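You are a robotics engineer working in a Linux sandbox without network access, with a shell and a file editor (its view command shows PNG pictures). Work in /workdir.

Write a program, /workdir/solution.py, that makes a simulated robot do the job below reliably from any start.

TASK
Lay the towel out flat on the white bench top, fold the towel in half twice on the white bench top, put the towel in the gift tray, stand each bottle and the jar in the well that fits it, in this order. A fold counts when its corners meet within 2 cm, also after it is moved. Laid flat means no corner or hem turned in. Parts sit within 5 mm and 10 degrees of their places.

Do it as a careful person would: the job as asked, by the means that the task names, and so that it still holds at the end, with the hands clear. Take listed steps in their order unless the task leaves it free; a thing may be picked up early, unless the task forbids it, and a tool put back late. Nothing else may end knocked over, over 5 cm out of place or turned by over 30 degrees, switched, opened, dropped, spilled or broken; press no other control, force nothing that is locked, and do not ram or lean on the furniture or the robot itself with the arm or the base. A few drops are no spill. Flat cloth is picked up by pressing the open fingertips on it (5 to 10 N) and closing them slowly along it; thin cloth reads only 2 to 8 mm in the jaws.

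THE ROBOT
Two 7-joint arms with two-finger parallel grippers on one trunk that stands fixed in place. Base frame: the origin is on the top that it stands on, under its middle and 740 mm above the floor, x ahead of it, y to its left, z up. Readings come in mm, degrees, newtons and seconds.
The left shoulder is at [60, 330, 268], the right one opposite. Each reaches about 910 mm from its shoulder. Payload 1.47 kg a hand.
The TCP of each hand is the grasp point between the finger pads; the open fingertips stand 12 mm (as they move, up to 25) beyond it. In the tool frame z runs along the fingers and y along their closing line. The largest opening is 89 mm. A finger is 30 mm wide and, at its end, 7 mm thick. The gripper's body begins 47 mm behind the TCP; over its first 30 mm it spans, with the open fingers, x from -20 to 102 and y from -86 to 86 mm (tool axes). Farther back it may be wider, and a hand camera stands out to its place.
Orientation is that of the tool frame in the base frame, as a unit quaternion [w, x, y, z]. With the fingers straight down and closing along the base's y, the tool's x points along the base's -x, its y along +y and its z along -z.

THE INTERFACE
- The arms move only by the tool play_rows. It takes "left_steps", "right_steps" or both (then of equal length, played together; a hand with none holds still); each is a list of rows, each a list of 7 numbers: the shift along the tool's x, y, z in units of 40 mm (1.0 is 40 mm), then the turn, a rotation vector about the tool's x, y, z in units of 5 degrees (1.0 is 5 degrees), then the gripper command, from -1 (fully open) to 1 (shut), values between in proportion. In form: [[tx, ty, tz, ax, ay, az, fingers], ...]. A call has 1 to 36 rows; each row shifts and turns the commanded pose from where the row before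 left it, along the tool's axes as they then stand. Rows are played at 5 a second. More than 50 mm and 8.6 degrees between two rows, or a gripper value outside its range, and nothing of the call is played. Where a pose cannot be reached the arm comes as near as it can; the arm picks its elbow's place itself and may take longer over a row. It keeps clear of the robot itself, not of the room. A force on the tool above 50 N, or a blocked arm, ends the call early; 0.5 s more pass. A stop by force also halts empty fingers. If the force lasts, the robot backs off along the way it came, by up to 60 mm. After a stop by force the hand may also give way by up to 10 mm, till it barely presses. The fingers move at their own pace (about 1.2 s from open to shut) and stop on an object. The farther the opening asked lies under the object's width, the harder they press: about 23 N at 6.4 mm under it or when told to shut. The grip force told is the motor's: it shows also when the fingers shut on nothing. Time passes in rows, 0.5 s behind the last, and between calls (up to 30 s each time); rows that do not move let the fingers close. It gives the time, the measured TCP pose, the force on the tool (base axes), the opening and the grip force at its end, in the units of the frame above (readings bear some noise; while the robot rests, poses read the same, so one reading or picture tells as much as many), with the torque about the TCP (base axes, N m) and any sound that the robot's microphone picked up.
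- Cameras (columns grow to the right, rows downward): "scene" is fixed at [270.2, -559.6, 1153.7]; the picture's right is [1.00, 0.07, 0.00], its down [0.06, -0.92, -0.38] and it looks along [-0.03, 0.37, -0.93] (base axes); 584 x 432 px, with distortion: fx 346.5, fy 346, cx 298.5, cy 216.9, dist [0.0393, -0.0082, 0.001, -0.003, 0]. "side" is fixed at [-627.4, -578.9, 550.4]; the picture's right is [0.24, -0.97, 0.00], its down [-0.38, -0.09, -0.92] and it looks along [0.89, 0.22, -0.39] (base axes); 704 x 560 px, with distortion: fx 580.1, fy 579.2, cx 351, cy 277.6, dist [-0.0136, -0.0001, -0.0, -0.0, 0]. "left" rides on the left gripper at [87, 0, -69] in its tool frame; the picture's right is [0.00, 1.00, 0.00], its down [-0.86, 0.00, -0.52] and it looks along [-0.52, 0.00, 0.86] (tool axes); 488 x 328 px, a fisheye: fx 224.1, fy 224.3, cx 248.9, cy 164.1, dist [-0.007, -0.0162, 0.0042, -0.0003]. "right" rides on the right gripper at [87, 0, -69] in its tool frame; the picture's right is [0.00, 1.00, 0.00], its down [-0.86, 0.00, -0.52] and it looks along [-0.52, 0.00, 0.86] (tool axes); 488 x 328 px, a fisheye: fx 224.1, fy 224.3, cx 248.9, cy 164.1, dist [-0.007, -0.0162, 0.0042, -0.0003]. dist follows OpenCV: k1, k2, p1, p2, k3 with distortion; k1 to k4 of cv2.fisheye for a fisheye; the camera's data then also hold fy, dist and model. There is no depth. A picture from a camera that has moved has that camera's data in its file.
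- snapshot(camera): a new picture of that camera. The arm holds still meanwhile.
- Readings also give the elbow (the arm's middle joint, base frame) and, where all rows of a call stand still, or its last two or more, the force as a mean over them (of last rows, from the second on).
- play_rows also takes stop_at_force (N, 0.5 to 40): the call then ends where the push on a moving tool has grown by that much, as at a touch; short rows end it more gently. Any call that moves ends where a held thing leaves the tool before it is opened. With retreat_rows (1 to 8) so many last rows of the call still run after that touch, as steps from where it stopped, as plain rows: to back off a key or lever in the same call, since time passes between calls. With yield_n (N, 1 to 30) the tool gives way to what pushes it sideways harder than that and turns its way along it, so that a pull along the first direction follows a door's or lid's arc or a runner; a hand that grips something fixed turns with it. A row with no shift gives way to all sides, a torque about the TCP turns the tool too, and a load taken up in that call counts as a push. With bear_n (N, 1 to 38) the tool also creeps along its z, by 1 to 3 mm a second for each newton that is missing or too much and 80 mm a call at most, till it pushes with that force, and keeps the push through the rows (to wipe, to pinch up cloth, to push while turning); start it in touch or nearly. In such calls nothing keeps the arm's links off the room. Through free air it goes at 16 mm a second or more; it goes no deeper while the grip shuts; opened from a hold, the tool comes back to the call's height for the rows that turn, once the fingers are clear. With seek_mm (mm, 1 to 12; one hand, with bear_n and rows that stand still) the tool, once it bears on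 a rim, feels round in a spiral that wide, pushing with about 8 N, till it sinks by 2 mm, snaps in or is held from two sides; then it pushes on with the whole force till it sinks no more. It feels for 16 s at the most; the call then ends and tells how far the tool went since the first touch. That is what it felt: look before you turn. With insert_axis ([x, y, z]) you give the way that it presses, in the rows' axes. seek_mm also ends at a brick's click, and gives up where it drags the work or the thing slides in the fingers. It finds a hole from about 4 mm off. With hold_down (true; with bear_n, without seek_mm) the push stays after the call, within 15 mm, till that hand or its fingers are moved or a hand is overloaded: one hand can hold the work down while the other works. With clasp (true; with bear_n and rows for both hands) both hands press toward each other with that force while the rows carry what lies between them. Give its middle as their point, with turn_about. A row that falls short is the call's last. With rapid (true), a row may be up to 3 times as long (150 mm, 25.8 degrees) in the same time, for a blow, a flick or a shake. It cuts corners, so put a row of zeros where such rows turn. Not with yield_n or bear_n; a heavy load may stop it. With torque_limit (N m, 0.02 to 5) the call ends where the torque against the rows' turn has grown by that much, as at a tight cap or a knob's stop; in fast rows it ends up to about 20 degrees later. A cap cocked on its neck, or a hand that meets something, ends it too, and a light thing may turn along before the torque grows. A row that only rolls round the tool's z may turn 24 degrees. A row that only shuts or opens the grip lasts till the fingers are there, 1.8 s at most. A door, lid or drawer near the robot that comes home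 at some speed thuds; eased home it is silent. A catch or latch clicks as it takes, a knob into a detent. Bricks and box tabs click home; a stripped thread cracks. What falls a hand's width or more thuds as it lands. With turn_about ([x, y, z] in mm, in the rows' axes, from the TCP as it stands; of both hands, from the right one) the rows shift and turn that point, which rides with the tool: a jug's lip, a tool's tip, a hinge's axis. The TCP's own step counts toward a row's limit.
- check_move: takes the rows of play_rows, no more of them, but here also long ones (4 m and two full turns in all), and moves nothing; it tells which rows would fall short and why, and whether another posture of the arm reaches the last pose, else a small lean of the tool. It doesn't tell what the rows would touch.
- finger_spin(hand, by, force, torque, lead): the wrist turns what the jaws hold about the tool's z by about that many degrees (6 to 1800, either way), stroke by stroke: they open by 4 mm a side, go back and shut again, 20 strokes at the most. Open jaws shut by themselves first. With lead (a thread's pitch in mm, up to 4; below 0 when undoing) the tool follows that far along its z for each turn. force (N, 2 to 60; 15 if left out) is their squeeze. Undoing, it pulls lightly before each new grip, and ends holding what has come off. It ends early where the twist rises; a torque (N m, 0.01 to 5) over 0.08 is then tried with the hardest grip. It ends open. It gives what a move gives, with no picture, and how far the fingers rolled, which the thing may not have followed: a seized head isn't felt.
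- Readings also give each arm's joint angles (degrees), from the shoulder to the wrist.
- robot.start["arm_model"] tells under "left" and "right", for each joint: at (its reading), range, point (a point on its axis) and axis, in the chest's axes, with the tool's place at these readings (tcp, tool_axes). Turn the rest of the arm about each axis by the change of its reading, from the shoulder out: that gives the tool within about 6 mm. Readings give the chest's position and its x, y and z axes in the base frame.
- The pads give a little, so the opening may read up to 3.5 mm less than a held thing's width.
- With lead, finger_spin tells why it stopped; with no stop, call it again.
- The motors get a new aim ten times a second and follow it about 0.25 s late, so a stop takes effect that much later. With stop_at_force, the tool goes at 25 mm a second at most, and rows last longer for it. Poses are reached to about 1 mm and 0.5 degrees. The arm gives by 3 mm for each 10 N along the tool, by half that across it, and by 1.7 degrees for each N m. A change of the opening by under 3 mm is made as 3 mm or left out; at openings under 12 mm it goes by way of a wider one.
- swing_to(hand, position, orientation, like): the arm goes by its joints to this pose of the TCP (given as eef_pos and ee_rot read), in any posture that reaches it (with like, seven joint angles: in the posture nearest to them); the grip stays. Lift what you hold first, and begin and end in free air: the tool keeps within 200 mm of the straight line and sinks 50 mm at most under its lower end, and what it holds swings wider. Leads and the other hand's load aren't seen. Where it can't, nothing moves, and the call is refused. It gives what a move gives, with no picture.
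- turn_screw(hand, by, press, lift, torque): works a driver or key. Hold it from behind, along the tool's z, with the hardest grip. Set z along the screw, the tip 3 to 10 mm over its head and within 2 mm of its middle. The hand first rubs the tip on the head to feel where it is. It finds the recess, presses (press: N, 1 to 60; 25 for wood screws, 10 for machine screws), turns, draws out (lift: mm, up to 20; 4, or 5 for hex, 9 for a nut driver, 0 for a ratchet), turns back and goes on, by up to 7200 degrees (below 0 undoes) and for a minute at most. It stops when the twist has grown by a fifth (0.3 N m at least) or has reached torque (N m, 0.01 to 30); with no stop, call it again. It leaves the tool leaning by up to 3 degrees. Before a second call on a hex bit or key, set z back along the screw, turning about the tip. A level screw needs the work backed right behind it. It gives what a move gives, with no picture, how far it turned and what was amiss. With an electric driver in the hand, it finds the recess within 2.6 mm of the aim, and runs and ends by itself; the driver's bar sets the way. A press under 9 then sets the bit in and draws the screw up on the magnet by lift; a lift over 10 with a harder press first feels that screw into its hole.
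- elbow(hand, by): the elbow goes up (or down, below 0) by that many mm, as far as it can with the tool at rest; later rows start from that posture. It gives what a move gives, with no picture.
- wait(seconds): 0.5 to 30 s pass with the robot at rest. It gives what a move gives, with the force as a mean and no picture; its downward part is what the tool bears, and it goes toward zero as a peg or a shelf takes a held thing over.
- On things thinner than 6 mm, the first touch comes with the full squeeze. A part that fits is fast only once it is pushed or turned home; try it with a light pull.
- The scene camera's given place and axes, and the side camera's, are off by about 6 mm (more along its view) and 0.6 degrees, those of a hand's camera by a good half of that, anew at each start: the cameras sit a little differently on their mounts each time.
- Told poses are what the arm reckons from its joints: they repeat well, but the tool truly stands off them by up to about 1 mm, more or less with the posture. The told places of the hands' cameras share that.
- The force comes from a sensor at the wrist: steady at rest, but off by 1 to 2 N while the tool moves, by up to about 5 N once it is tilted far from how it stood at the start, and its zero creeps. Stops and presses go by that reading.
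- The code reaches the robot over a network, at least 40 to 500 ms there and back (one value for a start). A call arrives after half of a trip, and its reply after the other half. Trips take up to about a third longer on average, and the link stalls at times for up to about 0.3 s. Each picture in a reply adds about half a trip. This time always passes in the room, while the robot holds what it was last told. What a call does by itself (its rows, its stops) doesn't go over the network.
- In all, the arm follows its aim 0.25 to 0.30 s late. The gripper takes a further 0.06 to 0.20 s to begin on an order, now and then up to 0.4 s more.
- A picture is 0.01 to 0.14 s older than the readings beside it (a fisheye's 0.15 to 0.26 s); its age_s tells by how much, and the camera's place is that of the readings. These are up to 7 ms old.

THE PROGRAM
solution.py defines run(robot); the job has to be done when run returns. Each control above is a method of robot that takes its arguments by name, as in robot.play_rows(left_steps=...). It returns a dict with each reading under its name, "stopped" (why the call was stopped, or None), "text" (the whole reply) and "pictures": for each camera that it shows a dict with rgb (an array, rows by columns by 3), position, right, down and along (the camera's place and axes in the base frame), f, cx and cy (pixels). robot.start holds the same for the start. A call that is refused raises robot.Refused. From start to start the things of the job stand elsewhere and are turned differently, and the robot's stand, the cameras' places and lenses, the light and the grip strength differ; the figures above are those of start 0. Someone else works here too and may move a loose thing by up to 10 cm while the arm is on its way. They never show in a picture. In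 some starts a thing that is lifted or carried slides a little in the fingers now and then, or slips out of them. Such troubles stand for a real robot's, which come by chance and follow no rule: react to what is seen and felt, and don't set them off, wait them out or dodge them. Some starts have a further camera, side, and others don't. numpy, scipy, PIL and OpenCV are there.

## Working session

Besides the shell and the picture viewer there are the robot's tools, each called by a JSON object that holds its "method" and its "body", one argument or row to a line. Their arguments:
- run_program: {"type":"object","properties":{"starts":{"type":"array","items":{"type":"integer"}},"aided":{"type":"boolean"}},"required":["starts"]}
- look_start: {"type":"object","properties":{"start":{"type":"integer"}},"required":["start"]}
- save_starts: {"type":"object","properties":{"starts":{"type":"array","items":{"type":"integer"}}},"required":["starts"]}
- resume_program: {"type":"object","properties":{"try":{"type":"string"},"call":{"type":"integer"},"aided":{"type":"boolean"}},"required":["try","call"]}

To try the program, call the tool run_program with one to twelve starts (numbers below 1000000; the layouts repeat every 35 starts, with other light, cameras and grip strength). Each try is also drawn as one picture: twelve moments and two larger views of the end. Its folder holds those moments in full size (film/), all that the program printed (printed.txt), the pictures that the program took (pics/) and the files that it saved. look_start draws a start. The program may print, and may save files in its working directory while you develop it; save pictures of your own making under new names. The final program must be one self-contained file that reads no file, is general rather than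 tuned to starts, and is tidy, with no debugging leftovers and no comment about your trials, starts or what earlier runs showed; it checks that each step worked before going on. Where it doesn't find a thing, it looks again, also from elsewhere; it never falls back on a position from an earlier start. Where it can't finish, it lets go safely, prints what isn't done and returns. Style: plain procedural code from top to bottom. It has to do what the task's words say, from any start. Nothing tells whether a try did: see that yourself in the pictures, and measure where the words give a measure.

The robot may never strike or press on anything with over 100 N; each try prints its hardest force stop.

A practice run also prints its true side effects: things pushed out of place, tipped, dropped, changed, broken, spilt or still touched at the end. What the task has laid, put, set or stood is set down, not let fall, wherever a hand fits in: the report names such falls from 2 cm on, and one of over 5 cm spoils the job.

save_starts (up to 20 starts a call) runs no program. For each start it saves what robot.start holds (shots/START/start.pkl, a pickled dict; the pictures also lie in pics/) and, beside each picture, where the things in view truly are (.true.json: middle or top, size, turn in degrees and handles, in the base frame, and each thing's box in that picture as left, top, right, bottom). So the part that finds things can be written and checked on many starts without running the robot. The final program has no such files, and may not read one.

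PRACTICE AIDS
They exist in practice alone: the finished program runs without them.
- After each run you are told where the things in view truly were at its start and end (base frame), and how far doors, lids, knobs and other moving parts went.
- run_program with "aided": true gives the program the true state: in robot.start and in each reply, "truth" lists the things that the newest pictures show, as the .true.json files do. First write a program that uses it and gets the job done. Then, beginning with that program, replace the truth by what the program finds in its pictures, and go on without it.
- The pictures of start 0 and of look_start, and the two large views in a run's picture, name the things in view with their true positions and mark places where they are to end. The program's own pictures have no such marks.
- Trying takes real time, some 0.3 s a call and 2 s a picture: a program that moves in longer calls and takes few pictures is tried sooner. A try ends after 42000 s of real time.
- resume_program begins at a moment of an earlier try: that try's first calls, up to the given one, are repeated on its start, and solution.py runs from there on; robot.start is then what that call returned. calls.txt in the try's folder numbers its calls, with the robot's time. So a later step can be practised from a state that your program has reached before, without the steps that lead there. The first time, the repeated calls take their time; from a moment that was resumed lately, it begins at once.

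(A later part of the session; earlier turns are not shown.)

```bash
cd /workdir && cat src/p8_containers.py src/p9_run.py
```

```text
# ---------------------------------------------------------------- finding the containers

def well_of(name):
    return np.array([*to_base(known["tray"], *known["wells"][name]), known["tray"][2] + 90])


def floors_under(name, point):
    """The heights on which a container may rest at a point: the bench, its well, or the towel and the floor beside it."""
    if np.linalg.norm(point[:2] - well_of(name)[:2]) < 11:
        return [TRAY_FLOOR]
    along, across = to_frame(known["tray"], point)
    return [TRAY_HEIGHT, TRAY_FLOOR + 2] if abs(along) < TRAY_SHAPE[0] / 2 and abs(across) < TRAY_SIDE else [0.0]


def container_in(pic, name, near, floors):
    """A container's frame, the height of what it rests on and its width if it lies on its side, or None."""
    for floor in floors:
        frame = cap_in(pic, name, near, 200, floor)
        if frame is not None:
            return {"frame": frame, "floor": floor, "lying": 0}
    frame, width = lying_in(pic, name, near, 200, floors[0])
    return {"frame": frame, "floor": floors[0], "lying": width} if width else None


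def look_at_container(name, point):
    """How a container near a point stands or lies, seen from close above it, or None. Others in view are noted too."""
    for _ in range(3):
        floors, yaws = floors_under(name, point), bearing("right", point) + np.arange(-150, 151, 30)
        pic = look_down(point[:2], floors[0] + CONTAINERS[name]["height"] + 200, yaws, ["right"])[1]
        for other, found in known["containers"].items():
            seen = None if other == name else cap_in(pic, other, found["frame"][:2], 130, found["floor"])
            if seen is not None and not found["lying"]:
                found["frame"] = seen
        found = container_in(pic, name, point[:2], floors)
        if not found or np.linalg.norm(found["frame"][:2] - point[:2]) < 20 and floors_under(name, found["frame"]) == floors:
            return found
        point = found["frame"]
    return None


def container_guesses(name):
    """Places where a container may be: where it was, then what the fixed camera and views from above show."""
    if name in known["containers"]:
        yield known["containers"][name]["frame"]
    for view in None, (0, -200), None, (0, 60), (-220, -130), (170, -150), None, (-220, 60), (0, 350), (-420, -130):
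        if view is None:
            pic, point, half = picture("scene"), known["bench"][:2], 760
        else:
            point, half = to_base(known["tray"], *view), 330
            pic = look_down(point, 430, bearing("right", point) + np.arange(-120, 121, 40), ["right"])[1]
        yield cap_in(pic, name, point, half, rough=True)
        yield lying_in(pic, name, point, half)[0]


def find_container(name):
    """Note how a container stands or lies. False if it is not to be seen."""
    for guess in container_guesses(name):
        found = None if guess is None else look_at_container(name, guess)
        if found:
            known["containers"][name] = found
            return True
    known["containers"].pop(name, None)
    return False


def in_its_well(name):
    found = known["containers"].get(name)
    return bool(found) and found["floor"] == TRAY_FLOOR and not found["lying"]


# ---------------------------------------------------------------- planning how to take a container
# A plan has the grip, the width between the jaws, how far the container reaches under the TCP (hold) and round it, the
# hand's turn at the well (seat) and a spare pose on the bench. With no seat, it is set down there to be taken anew.

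HAND_RISE = 120.0       # a hand raised by this much from a grip passes over the containers
CARRY_FOOT = 44.0       # the height of a carried container's foot, unless another is in its way
JAW_PLAY = 16.0         # how much wider than a container the jaws are opened
RIGHTING = (-25, 65)    # the hand's pitch when it takes a lying container and when it has stood it up


def hand_points(gap):
    """Points all over the fingers, their links, the body, the camera and the wrist, in the tool frame."""
    boxes = [(-15, 15, gap / 2, gap / 2 + 12, -15, 25), (-16, 16, gap / 2, gap / 2 + 28, -47, -15),
             (-20, 20, 0, 86, -77, -47), (20, 102, 0, 30, -90, -47), (-45, 45, 0, 45, -280, -77)]
    points = np.array([point for box in boxes for point in itertools.product(
        *(np.linspace(low, high, min(int((high - low) / 15) + 2, 7)) for low, high in zip(box[::2], box[1::2])))])
    return np.vstack([points, points * [1, -1, 1]])


def off_the_column(p, radius=260):
    """A pose of the right hand, moved forward if it is nearer to its column than this."""
    x, y = SHOULDER["right"][:2]
    return np.array([max(p[0], x + np.sqrt(radius ** 2 - (p[1] - y) ** 2)), *p[1:]]) if abs(p[1] - y) < radius else p


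def others_than(name):
    """The other containers as upright cylinders: middle, radius and the height of the top."""
    for other, found in known["containers"].items():
        sizes = CONTAINERS[other]["body"][0], CONTAINERS[other]["height"]
        breadth, height = sizes[::-1] if found["lying"] else sizes
        if other != name:
            yield found["frame"][:2], breadth / 2 + 2, found["floor"] + height


def margin_at(name, p, width):
    """How far the right hand, open round a container, stays from the limits of reach, the tray and the other containers."""
    above, points = at_height(p, p[2] + HAND_RISE), p[:3] + hand_points(width + JAW_PLAY) @ tool_axes(p[3:]).T
    along, across = to_frame(known["tray"], points)
    sideways = abs(np.sin(np.radians(p[3] - bearing("right", p))))
    return min(way_margin({"right": [p, above, off_the_column(above)]}),
               np.linalg.norm(p[:2] - SHOULDER["right"][:2]) - 90 - 65 * sideways,
               5 * np.max([abs(along) - TRAY_SHAPE[0] / 2, abs(across) - TRAY_SIDE, points[:, 2] - TRAY_HEIGHT], axis=0).min(),
               *(np.maximum(np.linalg.norm(points[:, :2] - middle, axis=1) - radius, points[:, 2] - top).min()
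                 for middle, radius, top in others_than(name)))


def free_spot(name):
    """A frame beside the tray, near a container, at which the hand can both take it lying and stand it up."""
    def worth(frame):
        room = [margin_at(name, pose(frame, 38, frame[2], pitch), 46) for pitch in RIGHTING]
        room += [np.linalg.norm(frame[:2] - middle) - radius - 60 for middle, radius, _ in others_than(name)]
        return min(20, *room) - np.linalg.norm(frame[:2] - known["containers"][name]["frame"][:2]) / 40

    points = [to_base(known["tray"], along, across) for across in (-185, 220, 320) for along in (-100, -30, 40, 110, 220)]
    return max((np.array([*point, bearing("right", point) + turn]) for point in points for turn in (105, -105)), key=worth)


def over_well(well, turn, hold, pitch):
    return pose(well, TRAY_FLOOR + hold, unwound("right", well, well[2] + turn), pitch)


def plans_for_standing(name):
    def width_at(turn):
        return kind["body"][0] if is_round(name) else abs(direction(turn)) @ kind["body"][1::-1]

    kind, found, well, spot = CONTAINERS[name], known["containers"][name], well_of(name), free_spot(name)
    point = found["frame"][:2]
    for pitch in (0, -12, 12, -24, 24, -33):
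        hold = kind["grip"] + 15 * abs(np.sin(np.radians(pitch)))
        seats = {turn: margin_at(name, over_well(well, turn, hold, pitch), width_at(turn))
                 for turn in range(0, 360, 15 if is_round(name) else 90)}
        spare = max((pose(spot, hold, bearing("right", spot) + turn, pitch) for turn in (0, 45, -45, 90, -90)),
                    key=lambda p: min(margin_at(name, p, 46), 15))
        for turn in range(0, 360, 15):
            grip = pose(point, found["floor"] + hold, unwound("right", point, found["frame"][2] + turn), pitch)
            margin = margin_at(name, grip, width_at(turn))
            cost = abs(pitch) / 5 + width_at(turn) / 6 + abs(grip[3] - bearing("right", point)) / 100
            plan = {"grip": grip, "width": width_at(turn), "hold": hold, "round": 24, "spare": spare}
            yield {**plan, "margin": margin, "cost": cost + 40, "seat": None}
            if turn in seats:
                seat = max((other for other in seats if is_round(name) or (other - turn) % 180 == 0),
                           key=lambda other: min(seats[other], 15) - abs(wrap(2 * other)) / 90
                           - abs(unwound("right", well, well[2] + other) - grip[3]) / 200)
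                yield {**plan, "margin": min(margin, seats[seat]), "cost": cost, "seat": seat}


def plans_for_lying(name):
    """Plans that stand a lying container up or, where there is no room for that, lay it down on the free bench."""
    kind, found, spot = CONTAINERS[name], known["containers"][name], free_spot(name)
    frame, height = found["frame"], max(32, kind["body"][1] / 2 + 14)
    for (turn, pitch), off in itertools.product(((0, RIGHTING[0]), (0, 0), (180, 0), (0, 15), (180, -15)), (0, 20, -20)):
        if abs(off) < kind["height"] / 4:
            righting = pitch == RIGHTING[0]
            point = to_base(frame, off + 10 * righting, 0)
            grip = pose(point, 1.25 * found["floor"] + height, unwound("right", point, frame[2] + turn), pitch)
            spare = pose(spot, kind["height"] / 2 + off + 10, spot[2], RIGHTING[1]) if righting \
                else pose(spot, height, unwound("right", spot, spot[2] + turn), pitch)
            yield {"grip": grip, "width": found["lying"], "hold": max(spare[2], height), "round": 70, "spare": spare,
                   "seat": None, "margin": margin_at(name, grip, found["lying"]), "cost": abs(off) / 4 - 30 * righting}


def plans_for(name):
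    """The plans by which a container can be taken, the best first."""
    plans = plans_for_lying(name) if known["containers"][name]["lying"] else plans_for_standing(name)
    return sorted((plan for plan in plans if plan["margin"] > -5), key=lambda plan: plan["cost"] - min(plan["margin"], 15))


def readiness(name):
    """3 for a container that has fallen over, 2 if it can go straight to its well, 1 if it can be taken at all."""
    if known["containers"][name]["lying"]:
        return 3
    return max((1 + (plan["seat"] is not None) for plan in plans_for(name)), default=0)


# ---------------------------------------------------------------- standing the containers in their wells

def still_held(name):
    return gap_of("right") > max(CONTAINERS[name]["body"][1] - 5, known["gap"]["right"] + 2)


def take_container(name, plans):
    """Grip a container by the first of these plans that the arm can follow, and lift it. Returns that plan, or None."""
    kind, found = CONTAINERS[name], known["containers"][name]
    for plan in plans[:12]:
        grip = plan["grip"]
        hover, above = at_height(grip, found["floor"] + kind["height"] + 48), at_height(grip, grip[2] + HAND_RISE)
        travel({"right": off_the_column(above)}, {"right": WIDEST})
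        if reachable("right", [above, hover, grip]):
            break
    else:
        raise Trouble(f"the {name} is out of reach")
    go({"right": [above, hover]})
    top = found["floor"] + kind["height"]
    taken = found["lying"] or cap_colour(picture("right"), name, grid(found["frame"], 8, 2), top).mean() > 0.7
    if taken:
        go({"right": [hover] * 2}, {"right": plan["width"] + JAW_PLAY})
        move({"right": [grip]}, step=10, stop_at_force=3)
        taken = pose_of("right")[2] < grip[2] + 8
    if taken:
        set_fingers({"right": kind["body"][1] - 7}, 6)
        taken = still_held(name) and (plan["seat"] is None or abs(gap_of("right") - plan["width"] + 1) < 4)
        if not taken:
            set_fingers({"right": plan["width"] + JAW_PLAY}, 3)
    held = pose_of("right")
    if taken:
        go({"right": [at_height(held, held[2] + 20)]}, step=15)
        return {**plan, "ahead": to_frame(held[[0, 1, 3]], found["frame"])[0]}
    go({"right": [at_height(held, above[2]), off_the_column(above)]}, step=25)
    return None


def carry(name, plan, stops):
    """Carry a container through these poses, no higher than it and the hand need to pass over the other containers."""
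    way = in_rows({"right": [pose_of("right")] * 2 + stops}, 25)["right"]
    load = np.column_stack([plan["round"] * direction(np.arange(0, 360, 30)).T, np.full(12, -plan["hold"])])
    heights = np.full(len(way), plan["hold"] + CARRY_FOOT)
    for k, p in enumerate(way):
        points = np.vstack([hand_points(plan["width"]) @ tool_axes(p[3:]).T, load, load * [0.5, 0.5, 1]])
        for middle, radius, top in others_than(name):
            near = points[np.linalg.norm(p[:2] + points[:, :2] - middle, axis=1) < radius + 12]
            heights[k] = max(heights[k], top + 15 - near[:, 2].min(initial=np.inf))
    way[:, 2] = maximum_filter1d(heights, 3)
    go({"right": list(way)}, step=26)


def way_round_towel(goal):
    """Stops from where the right hand is to a pose at the wells: away from its column, then along the tray's side."""
    start = off_the_column(pose_of("right"))
    across = to_frame(known["tray"], start)[1]
    beside = [pose(to_base(known["tray"], WELLS_ALONG - 15, 155 * np.sign(across)), *goal[2:])] if abs(across) > 90 else []
    return [start, *(p for p in beside if way_margin({"right": [p]}) > 5), goal]


def look_at_well(name, plan):
    """Carry a container to where the camera sees its well beside it, and measure the well."""
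    for _ in range(3):
        well = well_of(name)
        view = over_well(well, plan["seat"], plan["hold"] + CARRY_FOOT, plan["grip"][4])
        camera = view[:3] + tool_axes(view[3:]) @ CAMERA_ON_TOOL
        ahead = (camera[2] - TRAY_HEIGHT) * np.tan(np.radians(view[4] - 8))
        view[:2] += well[:2] - camera[:2] - ahead * direction(view[3])
        views = [view + part * np.array([*(well[:2] - view[:2]), 0, 0, 0, 0]) for part in (0, 0.3, 0.6, 1)]
        carry(name, plan, way_round_towel(next((p for p in views if way_margin({"right": [p]}) > 5), views[-1])))
        seen = well_in(picture("right"), name)
        if not still_held(name) or seen is not None and np.linalg.norm(seen[:2] - well[:2]) < 6:
            break
        go({"right": [at_height(pose_of("right"), 260)]}, step=25)
        frame = tray_in(picture("right"), known["tray"][:2], 330)
        known["tray"] = search_tray() if frame is None else frame
    return well_of(name) if seen is None else seen


def seat_container(name, plan):
    """Lower a held container into its well, feeling for it if need be, and let it go there if it went in."""
    seated = over_well(look_at_well(name, plan), plan["seat"], plan["hold"], plan["grip"][4])
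    seated[:2] -= plan["ahead"] * direction(seated[3])
    carry(name, plan, [seated])
    for shift in [0, 0], [0, 0], [4, 0], [-4, 0], [0, 3], [0, -3]:
        aim = pose(to_base(seated[[0, 1, 3]], *shift), *seated[2:5])
        if not still_held(name):
            return
        go({"right": [at_height(aim, min(pose_of("right")[2] + 4, seated[2] + 40))]}, step=25)
        move({"right": [at_height(aim, seated[2] - 4)]}, step=4, stop_at_force=3)
        if pose_of("right")[2] > seated[2] + 15 and still_held(name):
            down = -tool_axes(seated[3:])[2]
            play({"right": np.tile(pose_of("right"), (5, 1))}, bear_n=8, seek_mm=3, insert_axis=down.tolist())
        if pose_of("right")[2] < seated[2] + 15:
            known["containers"][name] = {"frame": well_of(name), "floor": TRAY_FLOOR, "lying": 0}
            return set_fingers({"right": gap_of("right") + JAW_PLAY}, 4)


def set_aside(name, plan):
    """Set a held container down on the free bench."""
    spare = plan["spare"]
    carry(name, plan, [off_the_column(pose_of("right")), spare])
    if still_held(name):
        move({"right": [at_height(spare, spare[2] - 12)]}, step=5, stop_at_force=3)
        known["containers"][name] = {"frame": spare[[0, 1, 3]], "floor": 0.0, "lying": 0}
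        set_fingers({"right": gap_of("right") + JAW_PLAY}, 4)


def transfer(name, plans):
    """Take a container, bring it to its well or else to the free bench, and raise the hand."""
    plan = take_container(name, plans)
    if plan and plan["seat"] is not None:
        seat_container(name, plan)
    if plan and still_held(name):
        set_aside(name, plan)
    go({"right": [at_height(pose_of("right"), max(pose_of("right")[2], 190))]}, step=25)


def draw_from_tray(name):
    """Press the shut fingertips on a container that lies against the tray and draw it away."""
    found = known["containers"][name]
    along, across = to_frame(known["tray"], found["frame"])
    beside = abs(across) - TRAY_SIDE > abs(along) - TRAY_SHAPE[0] / 2
    away = known["tray"][2] + (90 * np.sign(across) if beside else 90 - 90 * np.sign(along))
    point = found["frame"][:2] - 8 * direction(away)
    top = max((pose(point, 80, unwound("right", point, away + turn)) for turn in (0, 180)),
              key=lambda p: margin_at(name, p, 0))
    travel({"right": at_height(top, 170)}, {"right": 0})
    go({"right": [top]}, step=25)
    move({"right": [at_height(top, 45)]}, step=5, stop_at_force=2)
    top = pose_of("right")
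    move({"right": [top, top, pose(point + 45 * direction(away), *top[2:])]}, step=5, bear_n=3)
    go({"right": [at_height(pose_of("right"), 170)]}, step=25)


def stand_containers():
    """Stand the containers in their wells, in an order in which none passes over a tall one, if they can be taken so."""
    look_at_tray()
    for name in reversed(CONTAINERS):
        find_container(name)
    for _ in range(15):
        waiting = [name for name in CONTAINERS if name in known["containers"] and not in_its_well(name)]
        if not waiting:
            break
        name = max(waiting, key=readiness)
        if not find_container(name) or in_its_well(name):
            continue
        plans = plans_for(name)
        if not plans and known["containers"][name]["lying"] and not known["containers"][name]["floor"]:
            draw_from_tray(name)
        else:
            transfer(name, plans)
        find_container(name)
    missing = [name for name in CONTAINERS if not in_its_well(name)]
    if missing:
        raise Trouble(f"not in its well: the {' and the '.join(missing)}")
    return True
# ---------------------------------------------------------------- the job

def withdraw():
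    """Set down whatever the hands still hold, and park them."""
    for hand in HANDS:
        if gap_of(hand) > known["gap"][hand] + 1.2:
            move({hand: [at_height(pose_of(hand), TOUCH_Z + 8)]}, step=10, stop_at_force=4)
            set_fingers({hand: min(gap_of(hand) + 30, WIDEST)}, 4)
        move({hand: [at_height(pose_of(hand), max(pose_of(hand)[2], 170))]}, step=25)
    travel({})


def see_through(step, tries):
    """Repeat a step until it has worked, clearing the hands after any trouble. Returns what went wrong last, or None."""
    for _ in range(tries):
        try:
            if step():
                return None
            problem = "it did not come out right"
        except (Trouble, known["robot"].Refused) as trouble:
            problem = str(trouble)
            clear_hands()
    return problem


def clear_hands():
    try:
        withdraw()
    except (Trouble, known["robot"].Refused) as trouble:
        print("The hands could not be parked:", trouble)


def run(robot):
    known.clear()
    known.update(robot=robot, reading=robot.start, gap=dict.fromkeys(HANDS, WIDEST), places={}, mount={}, containers={})
    steps = [("finding the tray", survey, 2), ("folding the towel into the tray", pack_towel, 6),
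             ("standing the bottles and the jar in their wells", stand_containers, 3)]
    for k, (name, step, tries) in enumerate(steps):
        problem = see_through(step, tries)
        if problem:
            print(f"Not done: {'; '.join(later[0] for later in steps[k:])} ({problem}).")
            break
    clear_hands()
```

```bash
cd /workdir && cat src/p2_vision.py src/p3_towel_vision.py src/p4_things.py
```

```text
# ---------------------------------------------------------------- pictures

def camera_axes(pic):
    return np.column_stack([pic["right"], pic["down"], pic["along"]])


def remounted(pic, offset):
    """A picture whose camera is shifted and turned by an offset, given along and about its own axes."""
    axes = camera_axes(pic)
    right, down, along = (axes @ Rotation.from_rotvec(offset[3:], degrees=True).as_matrix()).T
    return {**pic, "position": pic["position"] + axes @ offset[:3], "right": right, "down": down, "along": along}


def picture(camera):
    pic = known["robot"].snapshot(camera=camera)["pictures"][camera]
    return remounted(pic, known["mount"].get(camera, np.zeros(6)))


def project(pic, points):
    d = np.asarray(points, float) - pic["position"]
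    x, y, z, k = d @ pic["right"], d @ pic["down"], d @ pic["along"], pic["dist"]
    if pic["model"] == "fisheye":
        r = np.hypot(x, y) + 1e-9
        theta = np.arctan2(r, z)
        t2 = np.minimum(theta, 1.5) ** 2
        scale = theta * (1 + t2 * (k[0] + t2 * (k[1] + t2 * (k[2] + t2 * k[3])))) / r
        u, v = x * scale, y * scale
    else:
        x, y = (np.clip(c / np.maximum(z, 1e-3), -1.4, 1.4) for c in (x, y))
        r2 = x * x + y * y
        scale = 1 + r2 * (k[0] + r2 * (k[1] + r2 * k[4]))
        u = x * scale + 2 * k[2] * x * y + k[3] * (r2 + 2 * x * x)
        v = y * scale + k[2] * (r2 + 2 * y * y) + 2 * k[3] * x * y
    return np.stack([u * pic["f"] + pic["cx"], v * pic["fy"] + pic["cy"]], -1)


def sample(pic, image, points, z):
    """The values that an image of this camera shows at points (rows by columns by 2) of a level plane."""
    uv = project(pic, np.concatenate([points, np.full(points.shape[:-1] + (1,), z)], -1)).astype(np.float32)
    return cv2.remap(image, uv[..., 0], uv[..., 1], cv2.INTER_LINEAR)


def grid(centre, half, mm):
    ticks = np.arange(-half, half + mm / 2, mm)
    return np.stack(np.meshgrid(centre[0] + ticks, centre[1] + ticks), -1)


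def unhidden(pic):
    """1 where a picture shows the room, 0 on a fisheye's dark rim and on the hand's own open fingers."""
    v, u = np.indices(pic["rgb"].shape[:2])
    seen = (u > 1) & (v > 1) & (u < u.max() - 1) & (v < v.max() - 1)
    if pic["model"] == "fisheye":
        x, y = (u - pic["cx"]) / pic["f"], (v - pic["cy"]) / pic["f"]
        seen &= (np.hypot(x, y) < 1.0) & ((y < 0.09) | ((abs(x) < 0.25) & (y < 0.48)))
    return seen.astype(np.float32)


def balanced(pic):
    """The picture's colours, scaled so that the white bench reads 1."""
    rgb = pic["rgb"].astype(np.float32)
    pixels = rgb[unhidden(pic) > 0][::5]
    pale = pixels[np.ptp(pixels, axis=1) < 0.25 * pixels.max(1)]
    light = pale.sum(1)
    return rgb / np.median(pale[light >= np.percentile(light, 50)], axis=0)


def view_pose(hand, point, height, yaw):
    """The pose that holds the camera over a point, with that point in the middle of the picture's free part."""
    p = pose(point, height, unwound(hand, point, yaw), 15)
    p[:3] -= tool_axes(p[3:]) @ CAMERA_ON_TOOL
    return p


def look_down(point, height, yaws, hands=HANDS):
    """Take a picture from above a point, with the hand and the yaw that get there best. Returns hand and picture."""
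    options = []
    for hand, yaw, back in itertools.product(hands, yaws, (0, 50, 100, 150)):
        over = point + back * unit(np.array([380.0, 0.0]) - point)
        goal = view_pose(hand, over, height, yaw)
        margin = way_margin({hand: [goal]})
        now = pose_of(hand)
        effort = np.linalg.norm(goal[:2] - now[:2]) / 5 + abs(goal[3] - now[3])
        options.append((20 * min(margin, 10) - 4 * back - effort, hand, goal))
    _, hand, goal = max(options, key=lambda option: option[0])
    travel({hand: goal}, {hand: WIDEST})
    pic = picture(hand)
    for arm in HANDS:
        unwind(arm)
    return hand, pic


# ---------------------------------------------------------------- seeing the towel

def resampled(contour):
    """A closed contour with one point a millimetre, running counter-clockwise."""
    if cv2.contourArea(contour.astype(np.float32), True) < 0:
        contour = contour[::-1]
    closed = np.vstack([contour, contour[:1]])
    run = np.concatenate([[0], np.cumsum(np.linalg.norm(np.diff(closed, axis=0), axis=1))])
    at = np.arange(0, run[-1], 1.0)
    return np.column_stack([np.interp(at, run, closed[:, 0]), np.interp(at, run, closed[:, 1])])


def towel_in(pic, centre, half=380, z=3.0, mm=1.0):
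    """The towel's outline on a level plane, or None where the picture does not show it."""
    points = grid(centre, half, mm)
    top = sample(pic, balanced(pic), points, z)
    seen = sample(pic, unhidden(pic), points, z) > 0.99
    red, green, blue = np.moveaxis(cv2.GaussianBlur(top, (0, 0), 1.0), -1, 0)
    pink = (red + blue) / 2 - green
    sure = (pink > 0.2 * (red + green + blue + 0.2) / 3) & (red > blue) & (blue > 0.9 * green) & seen
    count, labels, stats, _ = cv2.connectedComponentsWithStats(sure.astype(np.uint8))
    if count < 2 or stats[1:, cv2.CC_STAT_AREA].max() * mm * mm < 3000:
        return None
    sure = (labels == 1 + stats[1:, cv2.CC_STAT_AREA].argmax()).astype(np.uint8)
    inner = cv2.erode(sure, np.ones((7, 7), np.uint8)).astype(np.float32)
    weight = cv2.GaussianBlur(inner, (0, 0), 6)
    level = cv2.GaussianBlur(pink * inner, (0, 0), 6) / np.maximum(weight, 1e-4)
    mask = ((pink > level / 2) & (weight > 0.003) & seen | (inner > 0)).astype(np.uint8)
    contour = max(cv2.findContours(mask, cv2.RETR_EXTERNAL, cv2.CHAIN_APPROX_NONE)[0], key=cv2.contourArea)[:, 0]
    open_view = cv2.erode(seen.astype(np.uint8), np.ones((7, 7), np.uint8), borderValue=0)
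    outline = resampled(points[0, 0] + mm * contour.astype(float))
    return {"outline": outline, "area": cv2.contourArea(outline.astype(np.float32)), "picture": pic,
            "centre": points[mask > 0].mean(0), "whole": open_view[contour[:, 1], contour[:, 0]].all()}


def fitted_line(points):
    middle = points.mean(0)
    way = np.linalg.svd(points - middle, full_matrices=False)[2][0]
    return middle, way * np.sign(way @ (points[-1] - points[0]))


def crossing(line_a, line_b):
    (p, u), (q, v) = line_a, line_b
    return p + u * np.linalg.lstsq(np.column_stack([u, -v]), q - p, rcond=None)[0][0]


def straight_run(outline, start, sense):
    """How far the outline runs straight on from a corner, and its direction there."""
    length = 20
    for longer in range(30, min(len(outline) // 2, 520), 10):
        points = outline[(start + sense * np.arange(5, longer)) % len(outline)]
        middle, way = fitted_line(points)
        if abs((points - middle) @ [-way[1], way[0]]).max() > 1.5 + 0.015 * longer:
            break
        length = longer
    return length, fitted_line(outline[(start + sense * np.arange(5, min(length, 50))) % len(outline)]), \
        outline[(start + sense * length) % len(outline)]


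def shadow_beside(pic, grey, tip, way, outward, length):
    """How much darker the bench is just outside an edge than farther off: a crease throws a shadow, a hem hardly."""
    along = tip + np.arange(8, min(length, 50), 3)[:, None] * way
    profile = np.median(sample(pic, grey, along[:, None] + np.arange(5, 24, 2)[:, None] * outward, 0.0), axis=0)
    return max(0.0, 1 - profile[:2].mean() / max(profile[3:].max(), 1e-3))


def corners_of(towel):
    """The outline's pointed places, each with how much it looks like one of the towel's own corners (0 to 1)."""
    outline, pic = towel["outline"], towel["picture"]
    grey = balanced(pic)[..., 1].copy()
    ahead, behind = np.roll(outline, -16, 0) - outline, outline - np.roll(outline, 16, 0)
    bend = wrap(np.degrees(np.arctan2(ahead[:, 1], ahead[:, 0]) - np.arctan2(behind[:, 1], behind[:, 0])))
    peaks = (bend > 35) & (bend >= np.max([np.roll(bend, k) for k in range(-14, 15)], axis=0))
    corners = []
    for i in np.nonzero(peaks)[0]:
        runs = [straight_run(outline, i, sense) for sense in (1, -1)]
        ways = [line[1] for _, line, _ in runs]
        angle = wrap(heading(ways[1]) - heading(ways[0]))
        if not 0 < angle < 150:
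            continue
        tip = crossing(runs[0][1], runs[1][1])
        blunt = np.linalg.norm(outline - tip, axis=1).min()
        if blunt > 7:
            tip = outline[i]
        shadow = max(shadow_beside(pic, grey, tip, way, direction(heading(way) - 90 * sense), run[0])
                     for way, run, sense in zip(ways, runs, (1, -1)))
        shortest = min(run[0] for run in runs)
        likeness = np.exp(-((angle - 90) / 22) ** 2 - (max(shadow - 0.1, 0) / 0.08) ** 2 - (max(blunt - 3, 0) / 4) ** 2) \
            * min(1.0, 0.4 + shortest / 80)
        corners.append({"tip": tip, "inward": heading(ways[0] + ways[1]), "angle": angle, "shadow": shadow,
                        "likeness": likeness, "edges": [(run[0], unit(run[2] - tip)) for run in runs]})
    return corners


def long_axis(outline):
    (_, _), (width, height), angle = cv2.minAreaRect(outline.astype(np.float32))
    return angle if width > height else angle + 90


def search_towel():
    """A rough outline of the towel, from the fixed camera or else from the hands'."""
    middle = known["bench"][:2]
    towel = towel_in(picture("scene"), middle, 760, mm=2.0)
    if towel is None:
        travel({})
        towel = towel_in(picture("scene"), middle, 760, mm=2.0)
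    for y in (0, 300, -300):
        if towel is None:
            towel = towel_in(look_down(np.array([350.0, y]), 520, (0,))[1], middle, 760, mm=2.0)
    if towel is None:
        raise Trouble("the towel is not to be seen")
    return towel


def look_at_towel(centre=None, axis=90.0, height=490):
    """The towel's whole outline, seen from right above it."""
    towel = None
    for _ in range(4):
        if centre is None:
            rough = search_towel()
            centre, axis = rough["centre"], long_axis(rough["outline"])
        hand, pic = look_down(centre, height, (axis + 90, axis - 90))
        towel = towel_in(pic, centre)
        if towel is not None and towel["whole"]:
            break
        centre, axis = (None, axis) if towel is None else (towel["centre"], long_axis(towel["outline"]))
        height += 25
    if towel is None:
        raise Trouble("the towel is not to be seen")
    return {**towel, "hand": hand}


# ---------------------------------------------------------------- seeing the tray and the containers

def tint(pic, colour):
    """For each pixel, how much it has of a colour: 0 for none, about 1 for the full colour."""
    red, green, blue = np.moveaxis(balanced(pic), -1, 0)
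    amount = {"wood": 6 * np.minimum(red - green, green - blue), "teal": 4.5 * (np.minimum(green, blue) - red),
              "purple": 6 * np.minimum(blue - red, 3 * (red - green))}[colour]
    return np.maximum(amount, 0) * unhidden(pic)


def contrast(plane, mm, shape, frame, band):
    """For each point of a plane, how much higher the values are just inside a shape round it than just outside."""
    offsets = grid([0, 0], mm * np.ceil((np.hypot(*shape[:2]) / 2 + np.hypot(*frame[:2]) + band) / mm), mm)
    beyond = [abs(c) - side / 2 + shape[2] for c, side in zip(to_frame(frame, offsets), shape)]
    distance = np.hypot(*np.maximum(beyond, 0)) + np.minimum(np.maximum(*beyond), 0) - shape[2]
    inside, outside = (abs(distance - sense * band / 2) < band / 2 for sense in (-1, 1))
    return cv2.filter2D(plane, -1, inside / inside.sum() - outside / outside.sum())


def spot(plane, points, shape, angles, band):
    """Where a shape stands out most among the values at a grid of points: its contrast and its frame."""
    responses = np.array([contrast(plane, points[0, 1, 0] - points[0, 0, 0], shape, [0, 0, angle], band) for angle in angles])
    turn, *peak = np.unravel_index(responses.argmax(), responses.shape)
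    return responses.max(), np.array([*points[tuple(peak)], angles[turn]])


def fit_rim(pic, image, shape, frame, top, foot, reaches):
    """Fit a shape to the rim where an image falls off outward. Returns its frame, the share that fits and its growth.

    The rim is seen at the height top, except where the shape's side faces the camera: there it is seen at foot.
    """
    ways = direction(np.arange(2.5, 360, 5)).T
    rim = resampled(np.sign(ways) * (np.array(shape[:2]) / 2 - shape[2]) + shape[2] * ways)
    slope = np.roll(rim, -1, 0) - np.roll(rim, 1, 0)
    outward = np.degrees(np.arctan2(-slope[:, 0], slope[:, 1]))
    frame, growth = np.array(frame, float), 0.0
    for reach in reaches:
        normals, spokes = direction(outward + frame[2]).T, to_base([0, 0, frame[2]], *rim.T)
        points = frame[:2] + spokes + growth * normals
        z = np.where(((pic["position"][:2] - points) * normals).sum(1) > 0, foot, top)[:, None, None]
        ticks = np.arange(-reach - 2, reach + 2.1, 0.25)
        lines = points[:, None] + ticks[:, None] * normals[:, None]
        fall = -np.gradient(cv2.GaussianBlur(sample(pic, image, lines, z), (0, 0), 3, sigmaY=1), axis=1)[:, 8:-8]
        offsets = ticks[8:-8][fall.argmax(1)]
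        usable = (fall.max(1) > 0.006) & (sample(pic, unhidden(pic), lines, z).min(1) > 0.99)
        lever = np.radians(spokes[:, 0] * normals[:, 1] - spokes[:, 1] * normals[:, 0])
        effect = np.column_stack([normals, lever, np.ones(len(rim))])
        weights = usable * 1.0
        for width in (4, 2, 1, 0.7, 0.7):
            change = np.linalg.solve((effect.T * weights) @ effect + 0.02 * np.eye(4), (effect.T * weights) @ offsets)
            weights = usable / (1 + ((offsets - effect @ change) / width) ** 2) ** 2
        frame, growth = frame + change[:3], growth + change[3]
    return frame, (weights > 0.1).mean(), growth


def tray_in(pic, near, half):
    """The tray's frame, pointing away from the robot, as a picture shows it, or None."""
    wood, points = tint(pic, "wood"), grid(near, half, 5)
    plane = sample(pic, np.minimum(2 * wood, 1), points, TRAY_HEIGHT)
    clarity, frame = spot(plane, points, TRAY_SHAPE, range(-90, 90, 3), 20)
    if clarity < 0.4:
        return None
    if pic["model"] != "fisheye":
        return frame
    frame, share, growth = fit_rim(pic, wood, TRAY_SHAPE, frame, TRAY_HEIGHT, 0, (10, 3))
    return frame if share > 0.4 and abs(growth) < 6 else None


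def tray_unmoved(pic):
    frame, share, _ = fit_rim(pic, tint(pic, "wood"), TRAY_SHAPE, known["tray"], TRAY_HEIGHT, 0, (10, 3))
    along, across = to_frame(known["tray"], frame)
    return share > 0.3 and abs(along) < 6 and abs(across) < 2.5 and abs(frame[2] - known["tray"][2]) < 1.5


def well_in(pic, name):
    """The frame of the well that fits a container, as a picture shows it, or None."""
    dark = -2 * balanced(pic)[..., 0]
    points = grid(to_base(known["tray"], WELLS_ALONG, 0), 105, 0.75)
    shape = np.add(CONTAINERS[name]["body"], [WELL_PLAY, WELL_PLAY, WELL_PLAY / 2])
    frame = spot(sample(pic, dark, points, TRAY_HEIGHT), points, shape, [known["tray"][2] + 90], 2.0)[1]
    frame, share, growth = fit_rim(pic, dark, shape, frame, TRAY_HEIGHT, TRAY_HEIGHT, (2.5, 1.5))
    return np.array([*frame[:2], known["tray"][2] + 90]) if share > 0.7 and abs(growth) < 1.8 else None


def cap_colour(pic, name, points, z):
    """How much a picture has of a container's cap's colour at points of a level plane over the bench (0 to 1)."""
    along, across = to_frame(known["bench"], points)
    over_bench = (abs(along) < BENCH_SIZE[0] / 2 + 30) & (abs(across) < BENCH_SIZE[1] / 2 + 30)
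    return sample(pic, np.minimum(2 * tint(pic, CONTAINERS[name]["colour"]), 1), points, z) * over_bench


def cap_in(pic, name, near, half, floor=0.0, rough=False):
    """The frame of a container that stands on the bench, or at the height floor, as a picture shows its cap, or None."""
    kind, points = CONTAINERS[name], grid(near, half, 2)
    top, foot = floor + kind["height"], floor + kind["height"] - kind["skirt"]
    angles = [0] if is_round(name) else range(0, 180, 15)
    clarity, frame = spot(cap_colour(pic, name, points, (top + foot) / 2), points, kind["cap"], angles, 10)
    if clarity < 0.4 or rough:
        return frame if clarity >= 0.4 else None
    frame, share, growth = fit_rim(pic, tint(pic, kind["colour"]), kind["cap"], frame, top, foot, (6, 3, 2))
    _, green, blue = sample(pic, balanced(pic), grid(frame, 7, 1), top).mean((0, 1))
    pale_label = kind["colour"] == "purple" and green > 0.7 * blue
    return frame if share > 0.6 and abs(growth) < 2.5 and not pale_label else None


def lying_in(pic, name, near, half, floor=0.0):
    """The frame, pointing to the cap, and the width of a container that a picture shows on its side, or (None, 0)."""
    kind, mm = CONTAINERS[name], 2.0 if half < 250 else 4.0
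    points, z = grid(near, half, mm), floor + kind["body"][1] / 2
    caps, bodies = cap_colour(pic, name, points, z), sample(pic, balanced(pic) @ np.float32(kind["shade"]), points, z)
    length, best = kind["height"] - kind["skirt"], (0.28, None, 0)
    for side, angle in itertools.product((0,) if is_round(name) else (0, 1), range(0, 360, 10)):
        cap = contrast(caps, mm, (kind["skirt"], kind["cap"][side], 1), [*length / 2 * direction(angle), angle], 6)
        body = contrast(bodies, mm, (length, kind["body"][side], 1), [*-kind["skirt"] / 2 * direction(angle), angle], 6)
        response = np.sqrt(np.maximum(cap, 0) * np.maximum(body, 0))
        if response.max() > best[0]:
            best = response.max(), np.array([*points.reshape(-1, 2)[response.argmax()], angle]), kind["body"][side]
    return best[1:]


def is_round(name):
    return CONTAINERS[name]["body"][0] == CONTAINERS[name]["body"][1]


def look_at_tray():
    """Measure the tray from above, after finding it again if it is not where it was."""
    for attempt in range(4):
        pic = look_down(to_base(known["tray"], 20, 0), 340, known["tray"][2] + np.array([90, -90]), ["right"])[1]
        frame = tray_in(pic, known["tray"][:2], 330)
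        if frame is not None:
            known["tray"] = frame
            return pic
        travel({})
        known["tray"] = search_tray()
    raise Trouble("the tray is not to be seen")


def search_tray():
    """The tray's rough frame, from the fixed camera or else from the right hand's."""
    frame = tray_in(picture("scene"), (400, -300), 700)
    for turn in (0, 40, -40):
        if frame is None:
            point = SHOULDER["right"][:2] + 300 * direction(turn)
            travel({"right": view_pose("right", point, 480, turn)}, height=300)
            frame = tray_in(picture("right"), point, 500)
        if frame is None:
            frame = tray_in(picture("scene"), (400, -300), 700)
    if frame is None:
        raise Trouble("the tray is not to be seen")
    return frame


def calibrate_right_camera():
    """Find how the right camera sits on its mount: the offset with which all views put the wells at the same places.

    Returns these places.
    """
    def places(offset):
        found = []
        for pic, wells in views:
            true = remounted(pic, offset)
            rays = (wells - pic["position"]) @ camera_axes(pic) @ camera_axes(true).T
            found.append(true["position"] + rays * (TRAY_HEIGHT - true["position"][2]) / rays[:, 2:])
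        return np.array(found)

    def disagreement(offset):
        spread = places(offset) - places(offset).mean(0)
        return np.concatenate([spread.ravel() / 0.3, offset / ([3.5] * 3 + [0.4] * 3)])

    for _ in range(3):
        views = []
        for along, height, turn in (0, 380, 90), (-140, 235, 90), (0, 235, 90), (0, 235, 0), (0, 235, -90), (-140, 235, -90):
            point = to_base(known["tray"], WELLS_ALONG + along, 0)
            pic = look_down(point, height, [known["tray"][2] + turn], ["right"])[1]
            wells = [well_in(pic, name) for name in CONTAINERS]
            if all(well is not None for well in wells):
                views.append((pic, np.array([[*well[:2], TRAY_HEIGHT] for well in wells])))
        fit = least_squares(disagreement, np.zeros(6)) if len(views) > 3 else None
        if fit and abs(fit.fun).max() < 6:
            known["mount"]["right"] = fit.x
            return places(fit.x).mean(0)
        look_at_tray()
    raise Trouble("the wells are not to be seen")


def note_bench():
    known["bench"] = np.array([*to_base(known["tray"], *BENCH_FROM_TRAY), known["tray"][2]])
    known["places"].clear()


def survey():
    """Find the tray, its wells and the bench on which it stands square."""
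    known["tray"] = search_tray()
    note_bench()
    look_at_tray()
    wells = calibrate_right_camera()
    look_at_tray()
    note_bench()
    known["wells"] = {name: to_frame(known["tray"], well) for name, well in zip(CONTAINERS, wells)}
    return True
```

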